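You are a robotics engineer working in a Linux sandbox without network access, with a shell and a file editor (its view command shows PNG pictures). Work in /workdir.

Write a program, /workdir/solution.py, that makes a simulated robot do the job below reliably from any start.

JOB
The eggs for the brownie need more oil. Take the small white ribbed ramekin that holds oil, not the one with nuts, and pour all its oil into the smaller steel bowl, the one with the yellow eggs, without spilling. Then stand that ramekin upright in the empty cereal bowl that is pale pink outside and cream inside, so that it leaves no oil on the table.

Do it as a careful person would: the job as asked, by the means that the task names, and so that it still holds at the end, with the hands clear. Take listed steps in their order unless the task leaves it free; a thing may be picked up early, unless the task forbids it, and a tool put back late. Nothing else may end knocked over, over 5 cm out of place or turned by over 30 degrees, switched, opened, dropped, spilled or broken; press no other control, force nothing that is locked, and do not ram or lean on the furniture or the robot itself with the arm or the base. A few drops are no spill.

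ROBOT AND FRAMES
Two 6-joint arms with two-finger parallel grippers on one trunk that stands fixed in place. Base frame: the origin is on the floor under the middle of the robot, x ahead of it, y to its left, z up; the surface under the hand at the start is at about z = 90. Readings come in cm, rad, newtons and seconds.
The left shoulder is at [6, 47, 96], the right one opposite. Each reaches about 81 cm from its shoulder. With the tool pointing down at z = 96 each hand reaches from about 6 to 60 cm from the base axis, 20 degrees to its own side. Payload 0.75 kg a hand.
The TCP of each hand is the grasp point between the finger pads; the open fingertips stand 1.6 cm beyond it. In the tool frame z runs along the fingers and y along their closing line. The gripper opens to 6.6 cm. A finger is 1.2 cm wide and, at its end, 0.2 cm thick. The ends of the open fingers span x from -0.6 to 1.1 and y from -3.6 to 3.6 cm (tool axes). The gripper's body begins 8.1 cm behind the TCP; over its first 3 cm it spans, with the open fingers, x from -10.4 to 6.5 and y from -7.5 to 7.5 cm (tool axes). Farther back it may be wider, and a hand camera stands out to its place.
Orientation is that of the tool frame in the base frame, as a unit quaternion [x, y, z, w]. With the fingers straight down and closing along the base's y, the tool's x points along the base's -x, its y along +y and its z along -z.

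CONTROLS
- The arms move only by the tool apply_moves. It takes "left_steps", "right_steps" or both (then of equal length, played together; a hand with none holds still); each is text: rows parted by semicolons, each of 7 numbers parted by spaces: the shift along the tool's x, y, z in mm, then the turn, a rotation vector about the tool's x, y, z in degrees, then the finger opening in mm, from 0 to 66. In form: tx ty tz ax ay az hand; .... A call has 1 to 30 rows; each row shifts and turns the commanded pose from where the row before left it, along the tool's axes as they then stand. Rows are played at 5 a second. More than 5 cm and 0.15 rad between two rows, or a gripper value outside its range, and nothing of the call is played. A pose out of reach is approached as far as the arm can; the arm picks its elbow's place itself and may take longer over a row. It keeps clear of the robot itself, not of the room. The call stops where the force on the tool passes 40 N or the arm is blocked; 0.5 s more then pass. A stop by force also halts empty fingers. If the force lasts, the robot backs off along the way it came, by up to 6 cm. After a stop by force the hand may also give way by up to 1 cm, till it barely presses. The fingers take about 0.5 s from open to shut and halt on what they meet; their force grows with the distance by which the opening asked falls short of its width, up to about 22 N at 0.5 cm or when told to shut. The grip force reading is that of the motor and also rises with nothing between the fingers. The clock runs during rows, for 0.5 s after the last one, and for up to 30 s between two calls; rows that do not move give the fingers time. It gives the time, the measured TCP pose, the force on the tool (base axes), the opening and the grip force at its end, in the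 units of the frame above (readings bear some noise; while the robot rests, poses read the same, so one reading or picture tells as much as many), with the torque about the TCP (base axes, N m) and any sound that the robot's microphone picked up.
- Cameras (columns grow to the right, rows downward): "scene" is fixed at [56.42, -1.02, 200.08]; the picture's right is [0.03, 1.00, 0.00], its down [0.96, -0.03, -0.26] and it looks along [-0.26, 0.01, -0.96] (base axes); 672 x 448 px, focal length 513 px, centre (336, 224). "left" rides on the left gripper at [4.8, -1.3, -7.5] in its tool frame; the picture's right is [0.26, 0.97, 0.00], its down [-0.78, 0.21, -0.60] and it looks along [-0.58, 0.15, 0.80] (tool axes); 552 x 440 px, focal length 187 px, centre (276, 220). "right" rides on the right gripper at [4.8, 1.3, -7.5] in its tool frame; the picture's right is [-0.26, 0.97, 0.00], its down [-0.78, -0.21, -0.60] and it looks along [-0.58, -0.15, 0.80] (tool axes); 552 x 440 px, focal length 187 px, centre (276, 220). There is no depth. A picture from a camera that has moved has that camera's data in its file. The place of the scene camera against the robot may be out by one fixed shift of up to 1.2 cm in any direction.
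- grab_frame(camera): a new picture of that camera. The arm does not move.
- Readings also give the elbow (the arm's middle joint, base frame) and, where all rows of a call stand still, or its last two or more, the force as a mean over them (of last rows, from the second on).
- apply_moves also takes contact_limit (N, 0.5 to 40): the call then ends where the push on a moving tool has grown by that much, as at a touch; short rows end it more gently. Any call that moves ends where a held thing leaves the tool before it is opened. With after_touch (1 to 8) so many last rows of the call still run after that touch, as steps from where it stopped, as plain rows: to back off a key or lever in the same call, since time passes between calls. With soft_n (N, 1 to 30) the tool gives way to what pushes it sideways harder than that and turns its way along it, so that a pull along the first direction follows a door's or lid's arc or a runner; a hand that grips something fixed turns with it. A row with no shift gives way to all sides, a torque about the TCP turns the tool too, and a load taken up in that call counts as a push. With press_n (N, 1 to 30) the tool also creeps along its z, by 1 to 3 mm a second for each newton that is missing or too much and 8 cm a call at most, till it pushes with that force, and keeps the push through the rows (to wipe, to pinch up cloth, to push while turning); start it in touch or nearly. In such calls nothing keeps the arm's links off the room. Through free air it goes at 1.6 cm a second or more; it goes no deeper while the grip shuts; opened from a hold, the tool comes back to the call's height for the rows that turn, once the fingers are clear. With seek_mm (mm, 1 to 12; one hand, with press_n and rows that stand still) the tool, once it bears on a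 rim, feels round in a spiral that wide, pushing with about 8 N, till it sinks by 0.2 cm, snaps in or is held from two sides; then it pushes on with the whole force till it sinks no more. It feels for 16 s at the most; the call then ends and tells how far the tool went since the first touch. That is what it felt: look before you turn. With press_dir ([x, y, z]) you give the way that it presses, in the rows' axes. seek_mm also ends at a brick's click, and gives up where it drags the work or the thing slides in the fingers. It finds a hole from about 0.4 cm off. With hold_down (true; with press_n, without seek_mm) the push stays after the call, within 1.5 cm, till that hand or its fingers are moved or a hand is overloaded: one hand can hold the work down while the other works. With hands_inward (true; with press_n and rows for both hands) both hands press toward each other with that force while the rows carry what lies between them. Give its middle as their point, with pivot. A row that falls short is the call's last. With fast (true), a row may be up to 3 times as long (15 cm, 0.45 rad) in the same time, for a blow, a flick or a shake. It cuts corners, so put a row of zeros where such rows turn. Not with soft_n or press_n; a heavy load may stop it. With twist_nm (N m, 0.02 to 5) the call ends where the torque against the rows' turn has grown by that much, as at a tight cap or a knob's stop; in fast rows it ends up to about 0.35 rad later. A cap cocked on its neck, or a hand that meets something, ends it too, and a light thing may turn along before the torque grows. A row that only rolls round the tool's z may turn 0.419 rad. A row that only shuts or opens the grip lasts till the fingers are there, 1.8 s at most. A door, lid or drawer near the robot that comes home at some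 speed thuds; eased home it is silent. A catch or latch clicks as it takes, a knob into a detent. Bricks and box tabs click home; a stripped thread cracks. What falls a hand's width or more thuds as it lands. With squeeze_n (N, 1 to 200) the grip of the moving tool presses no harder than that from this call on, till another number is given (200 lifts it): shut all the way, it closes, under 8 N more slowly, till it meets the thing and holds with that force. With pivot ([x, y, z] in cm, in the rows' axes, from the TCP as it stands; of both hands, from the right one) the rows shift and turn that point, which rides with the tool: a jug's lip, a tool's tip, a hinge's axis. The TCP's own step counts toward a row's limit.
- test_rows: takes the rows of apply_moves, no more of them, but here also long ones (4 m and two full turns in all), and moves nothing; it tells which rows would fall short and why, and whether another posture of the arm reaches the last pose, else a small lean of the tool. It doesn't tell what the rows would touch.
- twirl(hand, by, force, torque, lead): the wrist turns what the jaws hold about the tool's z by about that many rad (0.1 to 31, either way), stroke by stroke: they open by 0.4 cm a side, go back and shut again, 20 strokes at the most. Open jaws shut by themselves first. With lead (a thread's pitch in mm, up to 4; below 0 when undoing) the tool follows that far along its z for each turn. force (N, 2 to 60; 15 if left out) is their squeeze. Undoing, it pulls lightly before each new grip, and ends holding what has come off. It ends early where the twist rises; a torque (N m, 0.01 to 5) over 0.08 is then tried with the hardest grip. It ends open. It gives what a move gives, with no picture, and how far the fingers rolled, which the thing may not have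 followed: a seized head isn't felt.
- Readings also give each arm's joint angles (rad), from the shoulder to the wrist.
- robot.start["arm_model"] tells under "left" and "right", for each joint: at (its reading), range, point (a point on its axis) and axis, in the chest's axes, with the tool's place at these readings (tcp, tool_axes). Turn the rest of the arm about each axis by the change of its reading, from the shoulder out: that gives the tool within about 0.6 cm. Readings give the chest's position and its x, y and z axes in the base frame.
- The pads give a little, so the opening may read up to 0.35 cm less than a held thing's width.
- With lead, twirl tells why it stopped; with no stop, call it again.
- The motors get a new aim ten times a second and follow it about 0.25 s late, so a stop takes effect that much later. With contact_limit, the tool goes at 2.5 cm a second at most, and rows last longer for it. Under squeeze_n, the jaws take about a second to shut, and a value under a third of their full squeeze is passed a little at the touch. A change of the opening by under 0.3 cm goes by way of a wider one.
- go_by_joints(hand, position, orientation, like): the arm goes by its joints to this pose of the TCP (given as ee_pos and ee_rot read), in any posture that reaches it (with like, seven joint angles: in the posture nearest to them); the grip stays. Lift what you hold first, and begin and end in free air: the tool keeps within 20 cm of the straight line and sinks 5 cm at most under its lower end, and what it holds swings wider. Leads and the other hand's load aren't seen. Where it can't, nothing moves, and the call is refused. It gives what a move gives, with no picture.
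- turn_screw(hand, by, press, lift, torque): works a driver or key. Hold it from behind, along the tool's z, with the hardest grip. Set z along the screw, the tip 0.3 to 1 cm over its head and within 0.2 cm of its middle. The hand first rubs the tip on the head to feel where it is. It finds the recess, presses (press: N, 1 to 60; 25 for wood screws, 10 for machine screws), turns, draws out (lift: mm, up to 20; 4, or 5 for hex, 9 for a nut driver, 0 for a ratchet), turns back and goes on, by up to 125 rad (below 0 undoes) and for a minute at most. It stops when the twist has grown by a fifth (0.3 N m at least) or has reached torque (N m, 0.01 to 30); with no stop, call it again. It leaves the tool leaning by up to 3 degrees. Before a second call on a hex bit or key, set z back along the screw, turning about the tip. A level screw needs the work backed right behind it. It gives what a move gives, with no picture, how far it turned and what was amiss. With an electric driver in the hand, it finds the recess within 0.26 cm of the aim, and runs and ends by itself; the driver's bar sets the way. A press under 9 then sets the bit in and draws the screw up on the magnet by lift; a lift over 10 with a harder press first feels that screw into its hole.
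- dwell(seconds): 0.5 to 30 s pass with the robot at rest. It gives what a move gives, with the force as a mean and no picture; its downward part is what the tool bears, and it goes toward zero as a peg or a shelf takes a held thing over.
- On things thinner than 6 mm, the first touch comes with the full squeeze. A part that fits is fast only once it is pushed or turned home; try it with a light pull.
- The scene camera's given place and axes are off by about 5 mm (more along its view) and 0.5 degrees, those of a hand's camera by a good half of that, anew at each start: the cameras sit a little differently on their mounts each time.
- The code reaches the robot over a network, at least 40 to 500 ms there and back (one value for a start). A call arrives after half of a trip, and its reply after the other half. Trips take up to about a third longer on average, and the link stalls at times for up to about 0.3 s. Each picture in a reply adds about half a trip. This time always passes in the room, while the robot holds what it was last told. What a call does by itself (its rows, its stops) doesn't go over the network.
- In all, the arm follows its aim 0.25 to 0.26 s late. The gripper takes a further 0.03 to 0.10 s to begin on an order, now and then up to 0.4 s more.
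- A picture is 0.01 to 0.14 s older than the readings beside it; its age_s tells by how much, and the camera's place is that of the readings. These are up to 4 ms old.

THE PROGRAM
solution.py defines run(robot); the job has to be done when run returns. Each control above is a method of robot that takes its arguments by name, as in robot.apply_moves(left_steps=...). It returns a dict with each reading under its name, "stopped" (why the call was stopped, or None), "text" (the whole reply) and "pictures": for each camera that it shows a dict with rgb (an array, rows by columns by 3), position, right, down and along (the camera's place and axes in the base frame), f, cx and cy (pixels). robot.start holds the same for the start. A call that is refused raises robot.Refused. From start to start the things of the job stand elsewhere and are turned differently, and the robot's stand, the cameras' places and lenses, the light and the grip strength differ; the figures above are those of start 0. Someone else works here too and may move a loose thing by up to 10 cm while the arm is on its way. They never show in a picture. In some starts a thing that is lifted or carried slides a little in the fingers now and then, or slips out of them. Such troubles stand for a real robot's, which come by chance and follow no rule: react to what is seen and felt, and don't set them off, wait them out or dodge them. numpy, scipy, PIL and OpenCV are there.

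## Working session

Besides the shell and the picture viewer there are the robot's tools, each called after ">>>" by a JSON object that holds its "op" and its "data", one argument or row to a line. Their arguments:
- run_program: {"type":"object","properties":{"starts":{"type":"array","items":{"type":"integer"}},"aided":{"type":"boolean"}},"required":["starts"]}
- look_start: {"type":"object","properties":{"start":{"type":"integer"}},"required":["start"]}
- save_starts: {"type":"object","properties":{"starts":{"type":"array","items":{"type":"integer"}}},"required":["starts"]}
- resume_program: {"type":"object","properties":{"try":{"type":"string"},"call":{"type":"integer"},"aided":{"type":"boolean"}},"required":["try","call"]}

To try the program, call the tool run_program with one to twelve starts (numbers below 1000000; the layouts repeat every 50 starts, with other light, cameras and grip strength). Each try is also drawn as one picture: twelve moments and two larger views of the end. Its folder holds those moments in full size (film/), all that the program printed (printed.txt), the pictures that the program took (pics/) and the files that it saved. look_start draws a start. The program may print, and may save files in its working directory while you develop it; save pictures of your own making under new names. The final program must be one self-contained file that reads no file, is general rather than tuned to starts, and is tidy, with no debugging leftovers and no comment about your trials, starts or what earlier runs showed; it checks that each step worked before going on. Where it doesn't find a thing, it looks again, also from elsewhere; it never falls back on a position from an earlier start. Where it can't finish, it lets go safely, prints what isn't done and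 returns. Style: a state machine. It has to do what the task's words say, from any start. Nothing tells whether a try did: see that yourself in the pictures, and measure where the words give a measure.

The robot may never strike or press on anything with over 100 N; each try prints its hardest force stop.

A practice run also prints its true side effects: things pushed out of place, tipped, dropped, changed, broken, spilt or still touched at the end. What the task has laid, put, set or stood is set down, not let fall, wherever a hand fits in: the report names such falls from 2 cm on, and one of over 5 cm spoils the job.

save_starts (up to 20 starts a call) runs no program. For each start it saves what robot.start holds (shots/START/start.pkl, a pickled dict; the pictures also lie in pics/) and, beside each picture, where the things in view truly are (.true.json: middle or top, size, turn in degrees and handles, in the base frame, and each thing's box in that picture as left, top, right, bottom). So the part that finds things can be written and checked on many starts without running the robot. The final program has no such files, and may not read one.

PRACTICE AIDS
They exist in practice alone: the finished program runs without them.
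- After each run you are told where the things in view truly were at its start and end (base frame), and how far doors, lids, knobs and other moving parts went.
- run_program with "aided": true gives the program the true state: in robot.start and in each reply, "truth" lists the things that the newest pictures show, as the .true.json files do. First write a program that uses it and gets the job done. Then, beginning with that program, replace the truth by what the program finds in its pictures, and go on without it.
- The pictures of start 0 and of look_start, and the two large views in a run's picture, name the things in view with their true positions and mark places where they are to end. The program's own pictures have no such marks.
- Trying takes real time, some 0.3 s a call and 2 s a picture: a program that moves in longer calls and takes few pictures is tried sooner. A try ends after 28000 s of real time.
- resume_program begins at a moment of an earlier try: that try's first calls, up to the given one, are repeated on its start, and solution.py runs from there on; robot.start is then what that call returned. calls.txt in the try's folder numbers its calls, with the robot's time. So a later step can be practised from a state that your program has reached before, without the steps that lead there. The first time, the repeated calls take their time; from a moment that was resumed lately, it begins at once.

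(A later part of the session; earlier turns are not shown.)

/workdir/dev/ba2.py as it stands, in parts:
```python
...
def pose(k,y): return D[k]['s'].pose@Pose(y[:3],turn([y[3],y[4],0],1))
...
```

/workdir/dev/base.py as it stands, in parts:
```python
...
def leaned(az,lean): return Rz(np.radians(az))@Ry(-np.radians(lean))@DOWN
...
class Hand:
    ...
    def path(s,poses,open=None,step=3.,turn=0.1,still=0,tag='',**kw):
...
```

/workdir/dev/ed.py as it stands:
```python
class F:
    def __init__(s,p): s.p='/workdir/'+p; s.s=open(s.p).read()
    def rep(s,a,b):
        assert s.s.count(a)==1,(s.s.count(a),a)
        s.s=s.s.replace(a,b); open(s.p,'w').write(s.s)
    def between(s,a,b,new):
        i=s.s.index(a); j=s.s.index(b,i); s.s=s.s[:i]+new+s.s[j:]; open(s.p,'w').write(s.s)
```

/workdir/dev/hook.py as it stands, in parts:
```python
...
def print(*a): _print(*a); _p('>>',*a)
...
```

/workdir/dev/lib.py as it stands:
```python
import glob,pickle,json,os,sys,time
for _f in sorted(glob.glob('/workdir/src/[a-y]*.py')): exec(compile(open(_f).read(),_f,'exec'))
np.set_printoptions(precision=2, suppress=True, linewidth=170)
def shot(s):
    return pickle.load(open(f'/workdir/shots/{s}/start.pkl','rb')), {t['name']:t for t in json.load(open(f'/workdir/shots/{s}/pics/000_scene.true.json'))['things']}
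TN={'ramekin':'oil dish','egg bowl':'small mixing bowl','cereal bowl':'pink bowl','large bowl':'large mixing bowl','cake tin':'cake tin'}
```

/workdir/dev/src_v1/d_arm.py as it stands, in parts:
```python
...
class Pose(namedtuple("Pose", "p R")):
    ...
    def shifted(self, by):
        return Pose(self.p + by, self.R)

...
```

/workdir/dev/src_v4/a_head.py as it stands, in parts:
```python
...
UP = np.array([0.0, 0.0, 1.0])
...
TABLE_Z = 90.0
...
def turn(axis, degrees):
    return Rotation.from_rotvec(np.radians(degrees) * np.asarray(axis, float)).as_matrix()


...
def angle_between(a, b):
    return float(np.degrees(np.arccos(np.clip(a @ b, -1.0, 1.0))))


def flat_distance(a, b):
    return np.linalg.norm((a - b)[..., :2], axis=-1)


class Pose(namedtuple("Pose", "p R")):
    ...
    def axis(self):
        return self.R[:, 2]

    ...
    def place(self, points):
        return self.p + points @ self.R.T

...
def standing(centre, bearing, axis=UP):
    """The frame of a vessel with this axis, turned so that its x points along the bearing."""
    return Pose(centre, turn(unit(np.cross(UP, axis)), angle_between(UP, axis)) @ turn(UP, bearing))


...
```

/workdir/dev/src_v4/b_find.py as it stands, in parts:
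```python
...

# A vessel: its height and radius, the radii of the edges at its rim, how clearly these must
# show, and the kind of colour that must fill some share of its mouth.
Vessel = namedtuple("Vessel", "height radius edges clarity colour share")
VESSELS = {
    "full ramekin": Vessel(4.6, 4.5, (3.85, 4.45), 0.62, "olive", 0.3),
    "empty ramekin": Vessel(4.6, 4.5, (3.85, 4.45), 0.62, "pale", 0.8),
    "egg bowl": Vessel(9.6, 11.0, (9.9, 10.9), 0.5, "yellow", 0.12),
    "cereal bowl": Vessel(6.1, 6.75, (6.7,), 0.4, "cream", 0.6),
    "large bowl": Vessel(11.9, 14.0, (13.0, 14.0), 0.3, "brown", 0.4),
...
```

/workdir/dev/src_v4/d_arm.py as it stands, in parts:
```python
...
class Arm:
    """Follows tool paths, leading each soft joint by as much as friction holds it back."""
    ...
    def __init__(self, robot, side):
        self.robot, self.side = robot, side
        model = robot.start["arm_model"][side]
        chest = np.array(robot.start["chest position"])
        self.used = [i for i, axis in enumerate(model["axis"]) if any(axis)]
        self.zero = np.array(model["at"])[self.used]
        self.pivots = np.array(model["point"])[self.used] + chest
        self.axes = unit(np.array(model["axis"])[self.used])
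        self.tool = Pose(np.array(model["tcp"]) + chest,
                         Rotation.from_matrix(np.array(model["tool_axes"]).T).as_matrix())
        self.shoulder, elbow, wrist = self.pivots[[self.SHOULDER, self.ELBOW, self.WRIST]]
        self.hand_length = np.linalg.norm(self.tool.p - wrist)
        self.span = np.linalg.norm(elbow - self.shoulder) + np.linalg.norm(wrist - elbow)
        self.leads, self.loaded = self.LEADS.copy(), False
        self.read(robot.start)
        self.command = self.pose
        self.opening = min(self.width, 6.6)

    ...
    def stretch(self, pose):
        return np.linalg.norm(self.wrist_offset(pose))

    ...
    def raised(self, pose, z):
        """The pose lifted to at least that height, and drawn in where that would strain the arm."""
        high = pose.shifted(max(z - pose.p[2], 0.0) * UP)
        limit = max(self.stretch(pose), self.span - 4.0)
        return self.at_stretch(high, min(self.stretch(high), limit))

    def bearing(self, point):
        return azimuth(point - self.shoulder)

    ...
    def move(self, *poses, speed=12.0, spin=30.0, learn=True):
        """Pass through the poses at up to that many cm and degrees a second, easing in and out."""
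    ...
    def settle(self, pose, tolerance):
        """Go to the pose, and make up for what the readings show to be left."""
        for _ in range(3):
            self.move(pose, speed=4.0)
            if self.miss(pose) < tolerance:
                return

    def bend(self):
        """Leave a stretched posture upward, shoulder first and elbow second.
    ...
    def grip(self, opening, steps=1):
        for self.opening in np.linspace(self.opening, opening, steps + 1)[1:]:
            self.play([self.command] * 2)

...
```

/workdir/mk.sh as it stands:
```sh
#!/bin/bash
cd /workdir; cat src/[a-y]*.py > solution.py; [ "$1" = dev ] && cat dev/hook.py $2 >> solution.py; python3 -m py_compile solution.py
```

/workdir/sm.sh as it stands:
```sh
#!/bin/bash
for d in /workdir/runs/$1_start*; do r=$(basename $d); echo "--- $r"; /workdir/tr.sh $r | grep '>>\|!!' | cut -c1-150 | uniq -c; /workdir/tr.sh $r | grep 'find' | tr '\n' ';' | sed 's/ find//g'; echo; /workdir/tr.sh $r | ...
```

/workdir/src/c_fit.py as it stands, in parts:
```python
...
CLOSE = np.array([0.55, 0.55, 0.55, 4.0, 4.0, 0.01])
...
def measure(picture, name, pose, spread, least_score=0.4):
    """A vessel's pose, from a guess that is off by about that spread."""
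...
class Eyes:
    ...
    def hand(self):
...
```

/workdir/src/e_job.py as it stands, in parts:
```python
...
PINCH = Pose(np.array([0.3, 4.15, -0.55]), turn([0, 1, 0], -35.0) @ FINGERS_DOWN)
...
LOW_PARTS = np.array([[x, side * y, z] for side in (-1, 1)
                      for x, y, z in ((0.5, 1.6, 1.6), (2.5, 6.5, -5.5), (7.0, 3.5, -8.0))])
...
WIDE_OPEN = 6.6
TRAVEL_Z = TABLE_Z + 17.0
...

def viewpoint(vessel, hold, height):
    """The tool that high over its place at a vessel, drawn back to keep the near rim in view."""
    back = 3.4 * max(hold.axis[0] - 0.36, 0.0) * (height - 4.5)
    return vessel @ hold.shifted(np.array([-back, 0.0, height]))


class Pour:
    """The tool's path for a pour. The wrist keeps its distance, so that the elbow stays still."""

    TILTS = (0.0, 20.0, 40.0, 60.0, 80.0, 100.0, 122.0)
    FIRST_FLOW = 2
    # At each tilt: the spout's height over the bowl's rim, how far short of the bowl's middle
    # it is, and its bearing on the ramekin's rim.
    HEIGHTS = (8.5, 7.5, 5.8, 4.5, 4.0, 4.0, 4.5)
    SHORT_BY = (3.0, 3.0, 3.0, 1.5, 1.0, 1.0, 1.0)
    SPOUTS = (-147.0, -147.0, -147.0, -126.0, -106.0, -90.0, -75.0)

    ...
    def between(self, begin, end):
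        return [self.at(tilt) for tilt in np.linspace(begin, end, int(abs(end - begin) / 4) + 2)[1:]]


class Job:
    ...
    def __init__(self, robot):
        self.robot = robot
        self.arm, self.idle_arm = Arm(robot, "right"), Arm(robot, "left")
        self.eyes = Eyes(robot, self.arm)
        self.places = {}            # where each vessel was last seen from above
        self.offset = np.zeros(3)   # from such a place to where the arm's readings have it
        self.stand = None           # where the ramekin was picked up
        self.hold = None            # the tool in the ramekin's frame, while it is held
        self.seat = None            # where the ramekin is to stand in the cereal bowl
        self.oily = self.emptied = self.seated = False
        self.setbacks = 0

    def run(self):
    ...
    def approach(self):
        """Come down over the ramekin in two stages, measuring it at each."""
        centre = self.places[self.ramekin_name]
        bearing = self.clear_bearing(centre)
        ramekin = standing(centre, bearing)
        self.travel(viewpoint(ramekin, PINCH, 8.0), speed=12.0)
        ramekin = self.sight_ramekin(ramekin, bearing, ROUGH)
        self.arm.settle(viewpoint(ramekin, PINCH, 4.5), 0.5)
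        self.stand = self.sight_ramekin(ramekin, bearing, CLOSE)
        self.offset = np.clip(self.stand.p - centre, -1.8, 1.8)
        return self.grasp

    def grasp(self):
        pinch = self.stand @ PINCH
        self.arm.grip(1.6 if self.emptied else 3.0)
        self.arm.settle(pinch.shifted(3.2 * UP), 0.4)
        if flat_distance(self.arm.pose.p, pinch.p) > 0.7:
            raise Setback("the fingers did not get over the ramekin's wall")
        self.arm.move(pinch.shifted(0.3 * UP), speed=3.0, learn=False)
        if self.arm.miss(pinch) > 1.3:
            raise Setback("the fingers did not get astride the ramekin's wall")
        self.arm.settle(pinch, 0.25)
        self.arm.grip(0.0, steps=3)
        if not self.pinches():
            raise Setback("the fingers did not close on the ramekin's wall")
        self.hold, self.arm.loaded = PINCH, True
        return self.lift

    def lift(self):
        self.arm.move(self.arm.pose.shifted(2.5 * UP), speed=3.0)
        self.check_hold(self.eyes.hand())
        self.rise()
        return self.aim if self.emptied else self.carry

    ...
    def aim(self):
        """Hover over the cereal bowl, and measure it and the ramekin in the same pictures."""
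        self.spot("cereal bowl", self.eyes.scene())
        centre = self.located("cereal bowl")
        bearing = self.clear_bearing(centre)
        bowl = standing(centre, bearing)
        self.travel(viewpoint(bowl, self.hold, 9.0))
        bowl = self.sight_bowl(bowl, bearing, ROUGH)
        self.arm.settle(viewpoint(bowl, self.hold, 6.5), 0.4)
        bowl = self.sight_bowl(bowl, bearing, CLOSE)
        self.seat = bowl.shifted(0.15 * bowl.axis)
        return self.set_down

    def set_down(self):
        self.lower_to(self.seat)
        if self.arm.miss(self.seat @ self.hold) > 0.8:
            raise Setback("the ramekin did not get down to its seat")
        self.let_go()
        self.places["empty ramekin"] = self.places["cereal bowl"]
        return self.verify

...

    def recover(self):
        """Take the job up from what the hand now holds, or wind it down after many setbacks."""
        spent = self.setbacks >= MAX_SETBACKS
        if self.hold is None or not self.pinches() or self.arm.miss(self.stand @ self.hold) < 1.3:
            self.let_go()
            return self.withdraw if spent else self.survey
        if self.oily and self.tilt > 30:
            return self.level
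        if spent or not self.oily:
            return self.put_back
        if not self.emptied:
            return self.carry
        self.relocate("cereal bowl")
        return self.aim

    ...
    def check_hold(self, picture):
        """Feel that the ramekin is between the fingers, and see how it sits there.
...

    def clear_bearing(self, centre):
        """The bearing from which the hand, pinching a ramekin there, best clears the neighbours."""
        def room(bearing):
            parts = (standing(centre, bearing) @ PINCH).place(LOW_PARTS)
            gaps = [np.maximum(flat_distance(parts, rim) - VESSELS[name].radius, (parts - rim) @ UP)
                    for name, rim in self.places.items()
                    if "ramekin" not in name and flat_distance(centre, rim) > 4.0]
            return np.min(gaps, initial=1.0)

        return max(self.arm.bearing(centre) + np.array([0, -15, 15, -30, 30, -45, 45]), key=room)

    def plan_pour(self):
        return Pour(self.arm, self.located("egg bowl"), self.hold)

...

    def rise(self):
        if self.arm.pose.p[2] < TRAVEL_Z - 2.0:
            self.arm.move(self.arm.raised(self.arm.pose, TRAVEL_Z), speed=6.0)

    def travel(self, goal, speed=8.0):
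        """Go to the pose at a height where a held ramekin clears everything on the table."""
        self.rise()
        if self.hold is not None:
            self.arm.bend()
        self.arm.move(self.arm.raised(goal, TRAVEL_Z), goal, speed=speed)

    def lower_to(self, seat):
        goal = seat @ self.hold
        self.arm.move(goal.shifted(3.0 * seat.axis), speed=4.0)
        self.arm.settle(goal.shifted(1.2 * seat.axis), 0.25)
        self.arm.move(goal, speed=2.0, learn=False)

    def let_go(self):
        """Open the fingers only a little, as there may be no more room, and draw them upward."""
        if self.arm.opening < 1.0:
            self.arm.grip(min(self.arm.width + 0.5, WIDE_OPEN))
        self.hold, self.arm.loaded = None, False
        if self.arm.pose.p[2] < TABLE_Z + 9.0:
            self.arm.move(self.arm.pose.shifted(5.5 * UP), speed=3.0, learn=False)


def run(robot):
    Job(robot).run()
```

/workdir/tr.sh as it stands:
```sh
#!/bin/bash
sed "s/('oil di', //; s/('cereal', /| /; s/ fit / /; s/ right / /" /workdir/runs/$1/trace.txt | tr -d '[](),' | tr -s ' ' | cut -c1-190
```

```bash
cd /workdir/dev && python3 - <<'E'
from lib import *
for s in range(20):
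    st,T=shot(s)
    def c(n): return np.array((T[n].get('centre') or T[n].get('top'))[:2]) if n in T else np.zeros(2)
    if s==0: print(T['pink bowl'])
    def c(n):
        t=T[n]; k=[k for k in t if k in('centre','top','top_centre','middle','place')] or [k for k in t if isinstance(t[k],list) and len(t[k])==3]
        return np.array(t[k[0]][:2])
    sh=np.array([6,-47.])
    print(s,c('oil dish'),'%.1f'%np.linalg.norm(c('oil dish')-sh),c('small mixing bowl'),'%.1f'%np.linalg.norm(c('small mixing bowl')-sh),c('pink bowl'),'%.1f'%np.linalg.norm(c('pink bowl')-sh), 'rel',c('pink bowl')-c('small mixing bowl'),c('oil dish')-c('small mixing bowl'))
class R: start=st
a=Arm(R,'right'); print(a.shoulder,a.span,a.hand_length)
E
cd ..; ./tr.sh 014_start10 | grep 'pic.*|' | awk '{print}' | sed 's/.*pic/pic/' | awk -F'|' '{if($2!=p)print; p=$2}' | head -40; ./sm.sh 014 | cut -c1-400
```

```text
{'name': 'pink bowl', 'top': [51.8, -7.0, 90.7], 'size': [4.9, 4.9], 'yaw': 96.0}
0 [30.8  9. ] 61.2 [48.2 13.9] 74.1 [51.8 -7. ] 60.8 rel [  3.6 -20.9] [-17.4  -4.9]
1 [36.  -0.3] 55.5 [53.2  8.9] 73.2 [ 50.9 -13.2] 56.2 rel [ -2.3 -22.1] [-17.2  -9.2]
2 [30.3  1.4] 54.2 [48.2  3.9] 66.1 [ 54.9 -16. ] 57.9 rel [  6.7 -19.9] [-17.9  -2.5]
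3 [35.8 -0.9] 54.9 [53.2  8.9] 73.2 [ 61.6 -12.5] 65.4 rel [  8.4 -21.4] [-17.4  -9.8]
4 [30.  -1.2] 51.7 [48.2  8.9] 70.0 [ 57.3 -12.4] 61.9 rel [  9.1 -21.3] [-18.2 -10.1]
5 [30.  -8.7] 45.2 [48.2  8.9] 70.0 [ 54.6 -14.5] 58.5 rel [  6.4 -23.4] [-18.2 -17.6]
6 [ 35.  -12.5] 45.1 [53.2  3.9] 69.4 [ 59.5 -16.5] 61.6 rel [  6.3 -20.4] [-18.2 -16.4]
7 [30.4  9. ] 61.1 [48.2  3.9] 66.1 [ 48.1 -18.1] 51.1 rel [ -0.1 -22. ] [-17.8   5.1]
8 [37.2  1. ] 57.2 [53.2  8.9] 73.2 [ 49.1 -14.4] 54.0 rel [ -4.1 -23.3] [-16.   -7.9]
9 [35.4 -6.2] 50.3 [53.2  3.9] 69.4 [ 49.4 -19. ] 51.6 rel [ -3.8 -22.9] [-17.8 -10.1]
10 [33.1 -8.7] 46.9 [48.2  8.9] 70.0 [ 48.2 -12. ] 54.8 rel [  0.  -20.9] [-15.1 -17.6]
11 [32.2  1. ] 54.7 [48.2  8.9] 70.0 [ 58.9 -13.4] 62.7 rel [ 10.7 -22.3] [-16.   -7.9]
12 [32.2  6. ] 59.1 [48.2 13.9] 74.1 [42.7 -8.4] 53.3 rel [ -5.5 -22.3] [-16.   -7.9]
13 [31.1  3.4] 56.3 [48.2  8.9] 70.0 [ 44.1 -13.3] 50.9 rel [ -4.1 -22.2] [-17.1  -5.5]
14 [32.2  1. ] 54.7 [48.2  8.9] 70.0 [ 53.2 -13.4] 57.9 rel [  5.  -22.3] [-16.   -7.9]
15 [35.9  6.9] 61.6 [53.2  8.9] 73.2 [ 43.7 -13.9] 50.2 rel [ -9.5 -22.8] [-17.3  -2. ]
16 [35.2  0.8] 56.0 [53.2  8.9] 73.2 [ 53.5 -11.7] 59.2 rel [  0.3 -20.6] [-18.   -8.1]
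17 [30.7 -4.8] 48.9 [48.2  8.9] 70.0 [ 49.8 -14.5] 54.5 rel [  1.6 -23.4] [-17.5 -13.7]
18 [30.7 10.5] 62.6 [48.2 13.9] 74.1 [40.3 -6.8] 52.8 rel [ -7.9 -20.7] [-17.5  -3.4]
19 [33.1 -9.8] 46.0 [48.2  8.9] 70.0 [ 52.5 -13. ] 57.6 rel [  4.3 -21.9] [-15.1 -18.7]
[  6.01 -46.99  96.03] 60.58547391024494 19.98050049423186
pic 5 scene 33.1 -8.7 92.3 0 | 48.2 -12.0 93.1 0
pic 68 48.3 -11.5 97.0 5 | 48.2 -11.8 93.1 0
pic 104 48.3 -11.5 96.8 4 | 48.3 -11.7 93.1 0
pic 117 48.1 -11.6 94.1 0 | 48.1 -11.6 93.1 0
pic 141 49.6 -10.5 96.3 6 | 49.4 -10.6 93.1 0
pic 154 49.2 -10.5 94.1 1 | 49.2 -10.5 93.1 0
pic 156 49.2 -10.5 94.1 1 | 49.2 -10.6 93.1 0
pic 176 49.2 -10.2 96.3 4 | 49.3 -10.5 93.1 0
pic 210 50.2 -9.8 95.4 16 | 50.6 -9.8 93.1 0
pic 245 50.5 -9.4 96.4 8 | 50.5 -9.7 93.1 0
pic 257 50.9 -9.6 94.0 4 | 50.7 -9.7 93.1 0
pic 282 51.4 -9.2 96.3 8 | 50.9 -9.4 93.1 0
pic 294 50.7 -9.4 94.1 1 | 50.8 -9.4 93.1 0
pic 317 50.8 -9.0 97.1 5 | 50.7 -9.3 93.1 0
pic 353 51.7 -9.2 95.9 3 | 51.9 -9.2 93.1 0
pic 363 52.0 -9.2 94.0 2 | 51.9 -9.3 93.1 0
--- 014_start10
     10 >> verify: the scene camera does not show the ramekin in the cereal bowl
      1 >> Not done: the ramekin was not seen standing upright in the cereal bowl.
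 egg 48.4 8.6; full 33.4 -9. ; cere 48.4 -12.4; full 33.8 -8.6; full 34.4 -8.2; egg 48.4 8.6; cere 48.4 -12.4; cere None; empt 48.2 -12.8; egg 48.4 8.8; cere None; empt 48.4 -12.2; empt 48.4 -12.2; cere 48.4 -12.2; cere None; empt 48.2 -12.6; egg 48.4 8.8; cere None; empt 48.4 -11.8; empt 48.4 -12. ; cere 48.6 -12.2; cere None; empt 48. -12.4; egg 48.4 8.8; cere None; empt 48.4 -11.8; empt 48.2 -1
 fing.80 full.58 full.63 held.57 held.63 held.70 held.66 held.67 held.61 cere.65 held.60 cere.66 empt.67 empt.51 empt.51 empt.48 empt.74 held.56 held.66 cere.64 held.64 cere.67 empt.63 empt.54 empt.51 empt.54 empt.71 held.52 held.52 held.52 held.66 cere.66 held.63 cere.65 empt.67 empt.49 empt.49 empt.49 empt.45 empt.45 empt.45 held.51 held.51 held.51 held.66 cere.70 held.64 cere.63 empt.68 empt.65
hold 0.24 4. -0.77 -1.3 -2.3;hold -0.2 4.08 0.15 2.9 0. ;
 pic 43 48.3 -12.0 94.2 1 | 48.2 -12.0 93.1 0; pic 45 48.2 -12.0 94.1 0 | 48.2 -12.0 93.1 0; pic 47 48.2 -12.0 94.1 0 | 48.2 -12.0 93.1 0; pic 50 scene 48.2 -12.0 94.1 0; pic 53 scene 48.2 -12.0 94.1 0; pic 55 scene 48.2 -12.0 94.1 0 | 48.2 -12.0 93.1 0; pic 56 48.2 -12.0 94.1 0 | 48.2 -12.0 93.1 0; pic 58 scene 48.2 -12.0 94.1 0 | 48.2 -12.0 93.1 0; pic 59 48.2 -12.0 94.1 0 | 48.2 -12.0 93.1 0; p
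--- 014_start11
     10 >> aim: a pose is out of reach
      1 >> Not done: the ramekin was not seen standing upright in the cereal bowl.
 egg 48.6 8.6; full 32.6 0.6; cere 59.6 -13.8; full 32.8 0.6; full 32.8 0.6; egg 48.6 8.6; cere 59.6 -13.8; cere None; cere 59.6 -13.8; cere 59.6 -13.8; cere 59.6 -13.8; cere 59.6 -13.8; cere 59.6 -13.8; cere 59.6 -13.8; cere 59.6 -13.8; cere 59.6 -13.8; cere 59.6 -13.8; cere 59.6 -13.8; cere 59.6 -13.8; cere 59.6 -13.8; cere 59.6 -13.8; cere 59.6 -13.8; cere 59.6 -13.8; cere 59.6 -13.8; cere 59.6
 fing.87 full.58 full.60 held.61 held.65 held.64 held.66 held.69 held.62 cere.59
hold 0.28 4.08 -0.99 -1.2 -1.7;hold 0.23 4.07 -0.82 -15.5 -1.2;

--- 014_start13
      1 >> verify: the scene camera does not show the ramekin in the cereal bowl
 full 30.8 2.8; cere 43.8 -14. ; egg 48. 8.4; full 31. 2.8; full 31. 2.8; egg 48. 8.2; cere 43.8 -14. ; cere None; cere None; egg 48. 8.6; empt 44. -14.; empt 44.2 -13.8; empt None; cere 44.4 -14. ; cere 44. -12.8; empt 44.2 -14.2;
 fing.84 full.57 full.59 held.58 held.64 held.66 held.62 held.61 held.62 cere.65 held.63 cere.61 empt.69 empt.60 empt.61 held.51 held.51 held.51 held.62 cere.64 held.62 cere.61 empt.63
hold -0. 4.09 -0.64 -0.3 1.3;hold 0.12 4.09 -0.67 -2.1 -2.3;
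 pic 40 44.4 -13.4 94.3 1 | 44.2 -13.4 93.1 0; pic 42 44.3 -13.4 94.0 4 | 44.2 -13.4 93.1 0; pic 44 44.3 -13.4 94.0 4 | 44.2 -13.4 93.1 0; pic 47 scene 44.3 -13.4 94.0 4 | 44.2 -13.4 93.1 0; pic 50 scene 44.3 -13.4 94.0 4 | 44.2 -13.4 93.1 0; pic 52 scene 44.3 -13.4 94.0 4 | 44.2 -13.4 93.1 0; pic 53 44.3 -13.4 94.0 4 | 44.2 -13.4 93.1 0; pic 55 scene 44.3 -13.4 94.0 4 | 44.2 -13.4 93.1 0; pic 56 
--- 014_start9
 cere 49. -19.8; full 35. -7.; egg 52.8 3.2; full 35.2 -6.8; full 34.6 -7.2; egg 52.8 3.2; cere 49. -19.8; cere 49.2 -19.8; empt 48.6 -20. ;
 fing.80 full.55 full.55 held.62 held.65 held.69 held.68 held.62 held.68 cere.61 held.65 cere.60 empt.65
hold 0.02 4.12 -0.65 -2.9 -2.6;hold -0.24 4.08 -0.54 -3.4 3.6;
 pic 42 49.3 -18.7 94.3 1 | 49.4 -19.0 93.1 1; pic 44 49.2 -18.7 94.0 3 | 49.2 -18.8 93.1 0; pic 46 49.2 -18.7 94.0 3 | 49.2 -18.8 93.1 0; pic 49 scene 49.2 -18.7 94.0 3 | 49.2 -18.8 93.1 0;
```

```bash
cd /workdir && python3 - <<'E'
import sys; sys.path.insert(0,'dev')
from ed import F
f=F('src/d_arm.py')
f.rep('''        self.leads, self.loaded = self.LEADS.copy(), False
''','''        self.easy_stretch = self.span - 2.5
        self.leads, self.loaded = self.LEADS.copy(), False
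''')
f.rep('''    def bearing(self, point):''','''    def leaned(self, pose):
        """The pose leaned about the fingers' closing line, as far as it takes to reach it well."""
        poses = [Pose(pose.p, pose.R @ turn([0, 1, 0], -lean)) for lean in np.arange(0, 20, 0.25)]
        return min(poses, key=lambda leaned: max(self.stretch(leaned), self.easy_stretch))

    def bearing(self, point):''')
f=F('src/b_find.py')
f.rep('"empty ramekin": Vessel(4.6,','"empty ramekin": Vessel(6.3,')
f.rep('''# A vessel: its height and radius, the radii of the edges at its rim, how clearly these must
# show, and the kind of colour that must fill some share of its mouth.''','''# A vessel: its rim's height and radius, the radii of the edges at that rim, how clearly these
# must show, and the kind of colour that must fill some share of its mouth. The empty ramekin is
# looked for at the height that it has in the cereal bowl.''')
f=F('src/e_job.py')
f.between('''

def viewpoint(''','''

class Pour''','''MAX_SEATINGS = 4
''')
f.rep('''        self.stand = None           # where the ramekin was picked up
''','''        self.stand = None           # where the ramekin stands, or last stood
''')
f.rep('self.setbacks = 0\n','self.setbacks = self.seatings = 0\n')
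f.rep('self.travel(viewpoint(ramekin, PINCH, 8.0), speed=12.0)','self.travel(self.viewpoint(ramekin, 8.0), speed=12.0)')
f.rep('viewpoint(ramekin, PINCH, 4.5)','self.viewpoint(ramekin, 4.5)')
f.rep('viewpoint(bowl, self.hold, 9.0)','self.viewpoint(bowl, 9.0)')
f.rep('viewpoint(bowl, self.hold, 6.5)','self.viewpoint(bowl, 6.5)')
f.rep('''        self.arm.grip(1.6 if self.emptied else 3.0)
        self.arm.settle(pinch.shifted(3.2 * UP), 0.4)
        if flat_distance(self.arm.pose.p, pinch.p) > 0.7:''','''        over = pinch.shifted(3.2 * self.stand.axis)
        self.arm.grip(1.6 if self.emptied else 3.0)
        self.arm.settle(self.arm.leaned(over), 0.4)
        if flat_distance(self.arm.pose.p, over.p) > 0.7:''')
f.rep('''        self.arm.move(self.arm.pose.shifted(2.5 * UP), speed=3.0)
        self.check_hold(self.eyes.hand())
        self.rise()
''','''        self.arm.move(self.arm.leaned(self.arm.pose.shifted(2.5 * UP)), speed=3.0)
        self.check_hold(self.eyes.hand())
        self.rise()
''')
f.between('''        self.let_go()
        self.places["empty ramekin"]''','''    def recover(self):''','''        self.stand = self.held
        self.let_go()
        self.seatings += 1
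        return self.verify

    def verify(self):
        """See that the ramekin stands upright at the bottom of the bowl, or else take it anew."""
        self.stand = measure(self.eyes.hand(), "empty ramekin", self.stand, CLOSE)
        self.seated = (angle_between(self.stand.axis, self.seat.axis) < 7.5
                       and self.stand.p[2] < self.seat.p[2] + 1.0)
        return self.withdraw if self.seated or self.seatings >= MAX_SEATINGS else self.grasp

''')
f.rep('''            return self.withdraw if spent else self.survey''','''            finished = spent or self.seated or self.seatings >= MAX_SEATINGS
            return self.withdraw if finished else self.survey''')
f.between('''    def clear_bearing(''','''    def plan_pour''','''    def best_bearing(self, centre):
        """The bearing from which the hand, at a ramekin there, has room and reaches best."""
        def rating(bearing):
            tool = standing(centre, bearing) @ (self.hold or PINCH)
            parts = tool.place(LOW_PARTS)
            gaps = [np.maximum(flat_distance(parts, rim) - VESSELS[name].radius, (parts - rim) @ UP)
                    for name, rim in self.places.items()
                    if "ramekin" not in name and flat_distance(centre, rim) > 4.0]
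            return np.min(gaps, initial=1.0), -max(self.arm.stretch(tool), self.arm.easy_stretch)

        return max(self.arm.bearing(centre) + np.array([0, -15, 15, -30, 30, -45, 45]), key=rating)

    def viewpoint(self, vessel, height):
        """The tool that high over its place at a vessel, drawn back to see the near rim."""
        hold = self.hold or PINCH
        back = 3.4 * max(hold.axis[0] - 0.36, 0.0) * (height - 4.5)
        return self.arm.leaned(vessel @ hold.shifted(np.array([-back, 0.0, height])))

''')
f.s=f.s.replace('clear_bearing','best_bearing')
f.between('''    def rise(self):''','''def run(robot)''','''    def rise(self):
        if self.arm.pose.p[2] < TRAVEL_Z - 2.0:
            self.arm.move(self.arm.raised(self.arm.pose, TRAVEL_Z), speed=6.0)
        self.arm.bend()

    def travel(self, goal, speed=8.0):
        """Go to the pose at a height where a held ramekin clears everything on the table."""
        self.rise()
        self.arm.move(self.arm.raised(goal, TRAVEL_Z), goal, speed=speed)

    def lower_to(self, seat):
        over, near, goal = (self.arm.leaned(seat @ self.hold.shifted(height * UP))
                            for height in (3.0, 1.2, 0.0))
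        self.arm.move(over, speed=4.0)
        self.arm.settle(near, 0.25)
        self.arm.move(goal, speed=2.0, learn=False)

    def let_go(self):
        """Open the fingers only a little, as there may be no more room, and draw them upward."""
        if self.arm.opening < 1.0:
            self.arm.grip(min(self.arm.width + 0.5, WIDE_OPEN))
        self.hold, self.arm.loaded = None, False
        if self.arm.pose.p[2] < TABLE_Z + 9.0:
            self.arm.move(self.arm.leaned(self.arm.pose.shifted(5.5 * UP)), speed=3.0, learn=False)


''')
E
sed -n 1,25p src/e_job.py; ./mk.sh dev; for r in runs/01[1-4]*; do ./tr.sh $(basename $r) | grep -A2 '== verify\|^ cere' | grep '^ cere\|^ empt' | sed 's/.* d / d /' | sed -n '2,3p' | tr '\n' '|'; echo; done
```

```text
# ---------------------------------------------------------------- the job

RAMEKIN = VESSELS["full ramekin"]
# The tool in the ramekin's frame while it pinches the wall.
PINCH = Pose(np.array([0.3, 4.15, -0.55]), turn([0, 1, 0], -35.0) @ FINGERS_DOWN)
# The parts of the hand that hang lowest, in the tool frame: fingertips, knuckles and camera.
LOW_PARTS = np.array([[x, side * y, z] for side in (-1, 1)
                      for x, y, z in ((0.5, 1.6, 1.6), (2.5, 6.5, -5.5), (7.0, 3.5, -8.0))])
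# The end of the fingers' rail that swings lowest in a pour.
RAIL_END = np.array([[x, -7.5, z] for x in (-2.0, 2.0) for z in (-8.0, -10.0)])
RAMEKIN_BODY = np.array([RAMEKIN.radius * heading(angle) - depth * UP
                         for angle in range(0, 360, 15) for depth in (0.0, RAMEKIN.height)])
WIDE_OPEN = 6.6
TRAVEL_Z = TABLE_Z + 17.0
MAX_SETBACKS = 10
MAX_SEATINGS = 4


class Pour:
    """The tool's path for a pour. The wrist keeps its distance, so that the elbow stays still."""

    TILTS = (0.0, 20.0, 40.0, 60.0, 80.0, 100.0, 122.0)
    FIRST_FLOW = 2
    # At each tilt: the spout's height over the bowl's rim, how far short of the bowl's middle
    # it is, and its bearing on the ramekin's rim.
 d 0.03 0.07 0.14 ax 3.1 -0.7 sc 0.66| d -0.33 0.29 0.1 ax 6.1 -1.8 sc 0.61|
 d -0.04 0.02 0.2 ax -0.4 0.6 sc 0.62| d -0.24 0.13 0.17 ax 5.4 3.6 sc 0.63|

 d -0.24 0.23 0.21 ax -3.5 3.2 sc 0.64| d 0.21 -0.21 -0.04 ax -9.1 6.8 sc 0.71|
 d 0.12 -0.06 0.09 ax 2. -2.1 sc 0.65| d -0.33 0.28 0.19 ax 5.9 -5.8 sc 0.60|



 d -0.12 0.17 0.16 ax -2.1 2. sc 0.69| d -0.06 -0.08 0.01 ax -2.4 3. sc 0.66|
 d 0.07 -0.11 0.16 ax 1.5 -1.8 sc 0.69| d -0.25 0.26 0.01 ax 3.6 -3.1 sc 0.70|
 d -0.29 0.18 0.14 ax -4. 1.1 sc 0.64| d -0.08 0.01 -0.1 ax -8.5 0.2 sc 0.65|
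 d 0.01 0.17 -0.47 ax -0. 1.4 sc 0.70| d -0.16 0.07 0.28 ax -2.2 2.5 sc 0.66|
 d 0.03 -0.07 -0.24 ax 0.1 1.2 sc 0.65| d -0. -0.04 0.28 ax -2.3 0.1 sc 0.65|
 d -0.15 0.19 0.21 ax 0.6 0.2 sc 0.61| d -0.24 -0.01 0.1 ax -0.8 2.1 sc 0.68|
 d -0.03 -0. 0.04 ax -0.7 -1. sc 0.66| d -0.01 0.05 0.05 ax -2.3 -0.2 sc 0.67|

 d -0.03 0.05 0.15 ax -1.4 2. sc 0.61| d 0.05 -0.03 0.02 ax -6.8 1.4 sc 0.69|
 d -0.04 -0.08 0.15 ax -0. -2.4 sc 0.60| d -0.19 0.11 0.05 ax 0.7 -6.6 sc 0.65|
```

```bash
cd /workdir && sed -i 's/self.seat.axis) < 7.5/self.seat.axis) < 8.0/' src/e_job.py && ./mk.sh dev && echo built
```

```text
built
```

>>> {"op": "run_program", "data": {
  "starts": [11,53,16,17],
  "aided": true
}}

```text
start 11: the program ran to its end; ended at 112 s after 49 calls; force stops 0; side effects: none; picture: runs/015_start11/film.png
truly, at the start (base frame, cm): oil dish middle [32.2, 1.0, 92.3], turned 90.0 degrees; small mixing bowl middle [48.2, 8.9, 95.0], turned 90.0 degrees; pink bowl top [58.9, -13.4, 90.7], turned 75.0 degrees; silicone spatula middle [41.5, -49.5, 90.6], turned -178.0 degrees; cake tin middle [41.5, -33.5, 93.7], turned 90.0 degrees; whisk middle [42.5, -59.0, 92.7], turned 168.0 degrees; large mixing bowl middle [52.2, 33.4, 96.1], turned 90.0 degrees; fork middle [57.3, 39.4, 98.0], turned -111.0 degrees; hazelnut dish middle [42.0, 69.5, 92.3], turned 90.0 degrees; lid middle [34.0, 80.0, 102.0], turned 75.0 degrees; small hanging ring middle [40.3, 15.1, 96.5], turned to 90.0 degrees (shut 8.0, open 100.0); cocoa tin middle [34.0, 80.0, 96.3], turned 75.0 degrees; wooden spoon middle [59.5, -54.5, 90.8], turned 93.0 degrees; serving tray middle [51.9, 22.2, 91.5], turned 90.0 degrees; large hanging ring middle [63.2, 23.3, 99.2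], turned to 33.0 degrees (shut 8.0, open 100.0)
truly, at the end (base frame, cm): oil dish middle [58.6, -13.2, 94.0], turned 60.0 degrees; small mixing bowl middle [48.2, 8.9, 95.0], turned 90.0 degrees; pink bowl top [58.7, -13.2, 90.7], turned 75.0 degrees; silicone spatula middle [41.5, -49.5, 90.6], turned -178.0 degrees; cake tin middle [41.5, -33.5, 93.7], turned 90.0 degrees; large mixing bowl middle [52.2, 33.4, 96.1], turned 90.0 degrees; fork middle [57.3, 39.3, 98.0], turned -110.0 degrees; whisk middle [42.5, -59.0, 92.7], turned 168.0 degrees; hazelnut dish middle [42.0, 69.5, 92.3], turned 90.0 degrees; lid middle [34.0, 80.0, 102.0], turned 75.0 degrees; small hanging ring middle [40.3, 15.1, 96.5], turned to 90.0 degrees (shut 8.0, open 100.0); cocoa tin middle [34.0, 80.0, 96.3], turned 75.0 degrees; wooden spoon middle [59.5, -54.5, 90.8], turned 93.0 degrees; serving tray middle [51.9, 22.2, 91.5], turned 90.0 degrees; large hanging ring middle [63.2, 23.4, 99.2], turned to 34.8 degrees (shut 8.0, open 100.0)
truly, parts that move: small hanging ring turns from 8 (shut) to 100 (open) degrees: 90 at the start, 90 to 90 on the way, 90 at the end; large hanging ring turns from 8 (shut) to 100 (open) degrees: 33 at the start, 33 to 34.8 on the way, 34.8 at the end; split ring turns from -70 (shut) to 70 (open) degrees: 0 at the start, 0 to 0 on the way, 0 at the end

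start 53: the program ran to its end; ended at 114 s after 50 calls; force stops 0; side effects: none; picture: runs/015_start53/film.png
truly, at the start (base frame, cm): oil dish middle [35.8, -0.9, 92.3], turned 91.0 degrees; small mixing bowl middle [53.2, 8.9, 95.0], turned 90.0 degrees; pink bowl top [61.6, -12.5, 90.7], turned 88.0 degrees; silicone spatula middle [46.5, -49.5, 90.6], turned -178.0 degrees; cake tin middle [46.5, -33.5, 93.7], turned 90.0 degrees; whisk middle [47.5, -59.0, 92.7], turned 168.0 degrees; large mixing bowl middle [57.2, 33.4, 96.1], turned 90.0 degrees; lid middle [39.0, 80.0, 102.0], turned 75.0 degrees; hazelnut dish middle [47.0, 69.5, 92.3], turned 90.0 degrees; fork middle [62.3, 39.4, 98.0], turned -111.0 degrees; cocoa tin middle [39.0, 80.0, 96.3], turned 75.0 degrees; small hanging ring middle [45.3, 15.1, 96.5], turned to 90.0 degrees (shut 8.0, open 100.0); wooden spoon middle [64.5, -54.5, 90.8], turned 93.0 degrees; serving tray middle [56.9, 22.2, 91.5], turned 90.0 degrees
truly, at the end (base frame, cm): oil dish middle [61.3, -12.3, 94.1], turned 61.0 degrees; small mixing bowl middle [53.2, 8.9, 95.0], turned 90.0 degrees; pink bowl top [61.3, -12.3, 90.7], turned 87.0 degrees; silicone spatula middle [46.5, -49.5, 90.6], turned -178.0 degrees; cake tin middle [46.5, -33.5, 93.7], turned 90.0 degrees; whisk middle [47.5, -59.0, 92.7], turned 168.0 degrees; large mixing bowl middle [57.2, 33.4, 96.1], turned 90.0 degrees; lid middle [39.0, 80.0, 102.0], turned 75.0 degrees; hazelnut dish middle [47.0, 69.5, 92.3], turned 90.0 degrees; fork middle [62.3, 39.3, 98.0], turned -110.0 degrees; cocoa tin middle [39.0, 80.0, 96.3], turned 75.0 degrees; small hanging ring middle [45.3, 15.1, 96.5], turned to 90.0 degrees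 (shut 8.0, open 100.0); serving tray middle [56.9, 22.2, 91.5], turned 90.0 degrees
truly, parts that move: small hanging ring turns from 8 (shut) to 100 (open) degrees: 90 at the start, 90 to 90 on the way, 90 at the end

start 16: the program ran to its end; ended at 108 s after 50 calls; force stops 0; side effects: none; picture: runs/015_start16/film.png
truly, at the start (base frame, cm): oil dish middle [35.2, 0.8, 92.3], turned 6.0 degrees; small mixing bowl middle [53.2, 8.9, 95.0], turned 90.0 degrees; pink bowl top [53.5, -11.7, 90.7], turned 86.0 degrees; silicone spatula middle [46.5, -49.5, 90.6], turned -178.0 degrees; cake tin middle [46.5, -33.5, 93.7], turned 90.0 degrees; whisk middle [47.5, -59.0, 92.7], turned 168.0 degrees; lid middle [39.0, 80.0, 102.0], turned 75.0 degrees; large mixing bowl middle [57.2, 33.4, 96.1], turned 90.0 degrees; hazelnut dish middle [47.0, 69.5, 92.3], turned 90.0 degrees; fork middle [62.3, 39.4, 98.0], turned -111.0 degrees; cocoa tin middle [39.0, 80.0, 96.3], turned 75.0 degrees; wooden spoon middle [64.5, -54.5, 90.8], turned 93.0 degrees; serving tray middle [56.9, 22.2, 91.5], turned 90.0 degrees
truly, at the end (base frame, cm): oil dish middle [53.3, -11.6, 94.0], turned -16.0 degrees; small mixing bowl middle [53.2, 8.9, 95.0], turned 90.0 degrees; pink bowl top [53.4, -11.7, 90.7], turned 85.0 degrees; silicone spatula middle [46.5, -49.5, 90.6], turned -178.0 degrees; cake tin middle [46.5, -33.5, 93.7], turned 90.0 degrees; lid middle [39.0, 80.0, 102.0], turned 75.0 degrees; whisk middle [47.5, -59.0, 92.7], turned 168.0 degrees; large mixing bowl middle [57.2, 33.4, 96.1], turned 90.0 degrees; hazelnut dish middle [47.0, 69.5, 92.3], turned 90.0 degrees; fork middle [62.3, 39.3, 98.0], turned -110.0 degrees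; cocoa tin middle [39.0, 80.0, 96.3], turned 75.0 degrees; serving tray middle [56.9, 22.2, 91.5], turned 90.0 degrees
truly, parts that move: large hanging ring turns from 8 (shut) to 100 (open) degrees: 33 at the start, 33 to 34.6 on the way, 34.6 at the end; small hanging ring turns from 8 (shut) to 100 (open) degrees: 90 at the start, 90 to 90 on the way, 90 at the end

start 17: the program ran to its end; ended at 122 s after 54 calls; force stops 0; side effects: none; picture: runs/015_start17/film.png
truly, at the start (base frame, cm): oil dish middle [30.7, -4.8, 92.3], turned -92.0 degrees; small mixing bowl middle [48.2, 8.9, 95.0], turned 90.0 degrees; pink bowl top [49.8, -14.5, 90.7], turned -177.0 degrees; large mixing bowl middle [52.2, 33.4, 96.1], turned 90.0 degrees; fork middle [57.3, 39.4, 98.0], turned -111.0 degrees; hazelnut dish middle [42.0, 69.5, 92.3], turned 90.0 degrees; lid middle [34.0, 80.0, 102.0], turned 75.0 degrees; cereal bowl middle [49.8, -14.5, 93.1], turned -177.0 degrees; cake tin middle [41.5, -33.5, 93.7], turned 90.0 degrees; small hanging ring middle [40.3, 15.1, 96.5], turned to 90.0 degrees (shut 8.0, open 100.0); cocoa tin middle [34.0, 80.0, 96.3], turned 75.0 degrees; serving tray middle [51.9, 22.2, 91.5], turned 90.0 degrees; fork middle [51.7, 7.1, 95.6], turned 170.0 degrees; large hanging ring middle [63.2, 23.3, 99.2], turned to 33.0 degrees (shut 8.0, open 100.0)
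truly, at the end (base frame, cm): oil dish middle [49.3, -14.4, 94.0], turned -113.0 degrees; small mixing bowl middle [48.2, 8.9, 95.0], turned 90.0 degrees; pink bowl top [49.3, -14.5, 90.7], turned 177.0 degrees; silicone spatula middle [41.5, -49.5, 90.6], turned -178.0 degrees; cake tin middle [41.5, -33.5, 93.7], turned 90.0 degrees; whisk middle [42.5, -59.0, 92.7], turned 168.0 degrees; large mixing bowl middle [52.2, 33.4, 96.1], turned 90.0 degrees; fork middle [57.3, 39.3, 98.0], turned -110.0 degrees; hazelnut dish middle [42.0, 69.5, 92.3], turned 90.0 degrees; lid middle [34.0, 80.0, 102.0], turned 75.0 degrees; small hanging ring middle [40.3, 15.1, 96.5], turned to 90.0 degrees (shut 8.0, open 100.0); cocoa tin middle [34.0, 80.0, 96.3], turned 75.0 degrees; wooden spoon middle [59.5, -54.5, 90.8], turned 93.0 degrees; serving tray middle [51.9, 22.2, 91.5], turned 90.0 degrees; large hanging ring middle [63.2, 23.4, 99.2], turned to 34.7 degrees (shut 8.0, open 100.0)
truly, parts that move: small hanging ring turns from 8 (shut) to 100 (open) degrees: 90 at the start, 90 to 90 on the way, 90 at the end; large hanging ring turns from 8 (shut) to 100 (open) degrees: 33 at the start, 33 to 34.7 on the way, 34.7 at the end; split ring turns from -70 (shut) to 70 (open) degrees: 0 at the start, 0 to 0 on the way, 0 at the end
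survey: a move fell short
survey: a move fell short
survey: a move fell short
survey: a move fell short
survey: a move fell short
survey: a move fell short
survey: a move fell short
```

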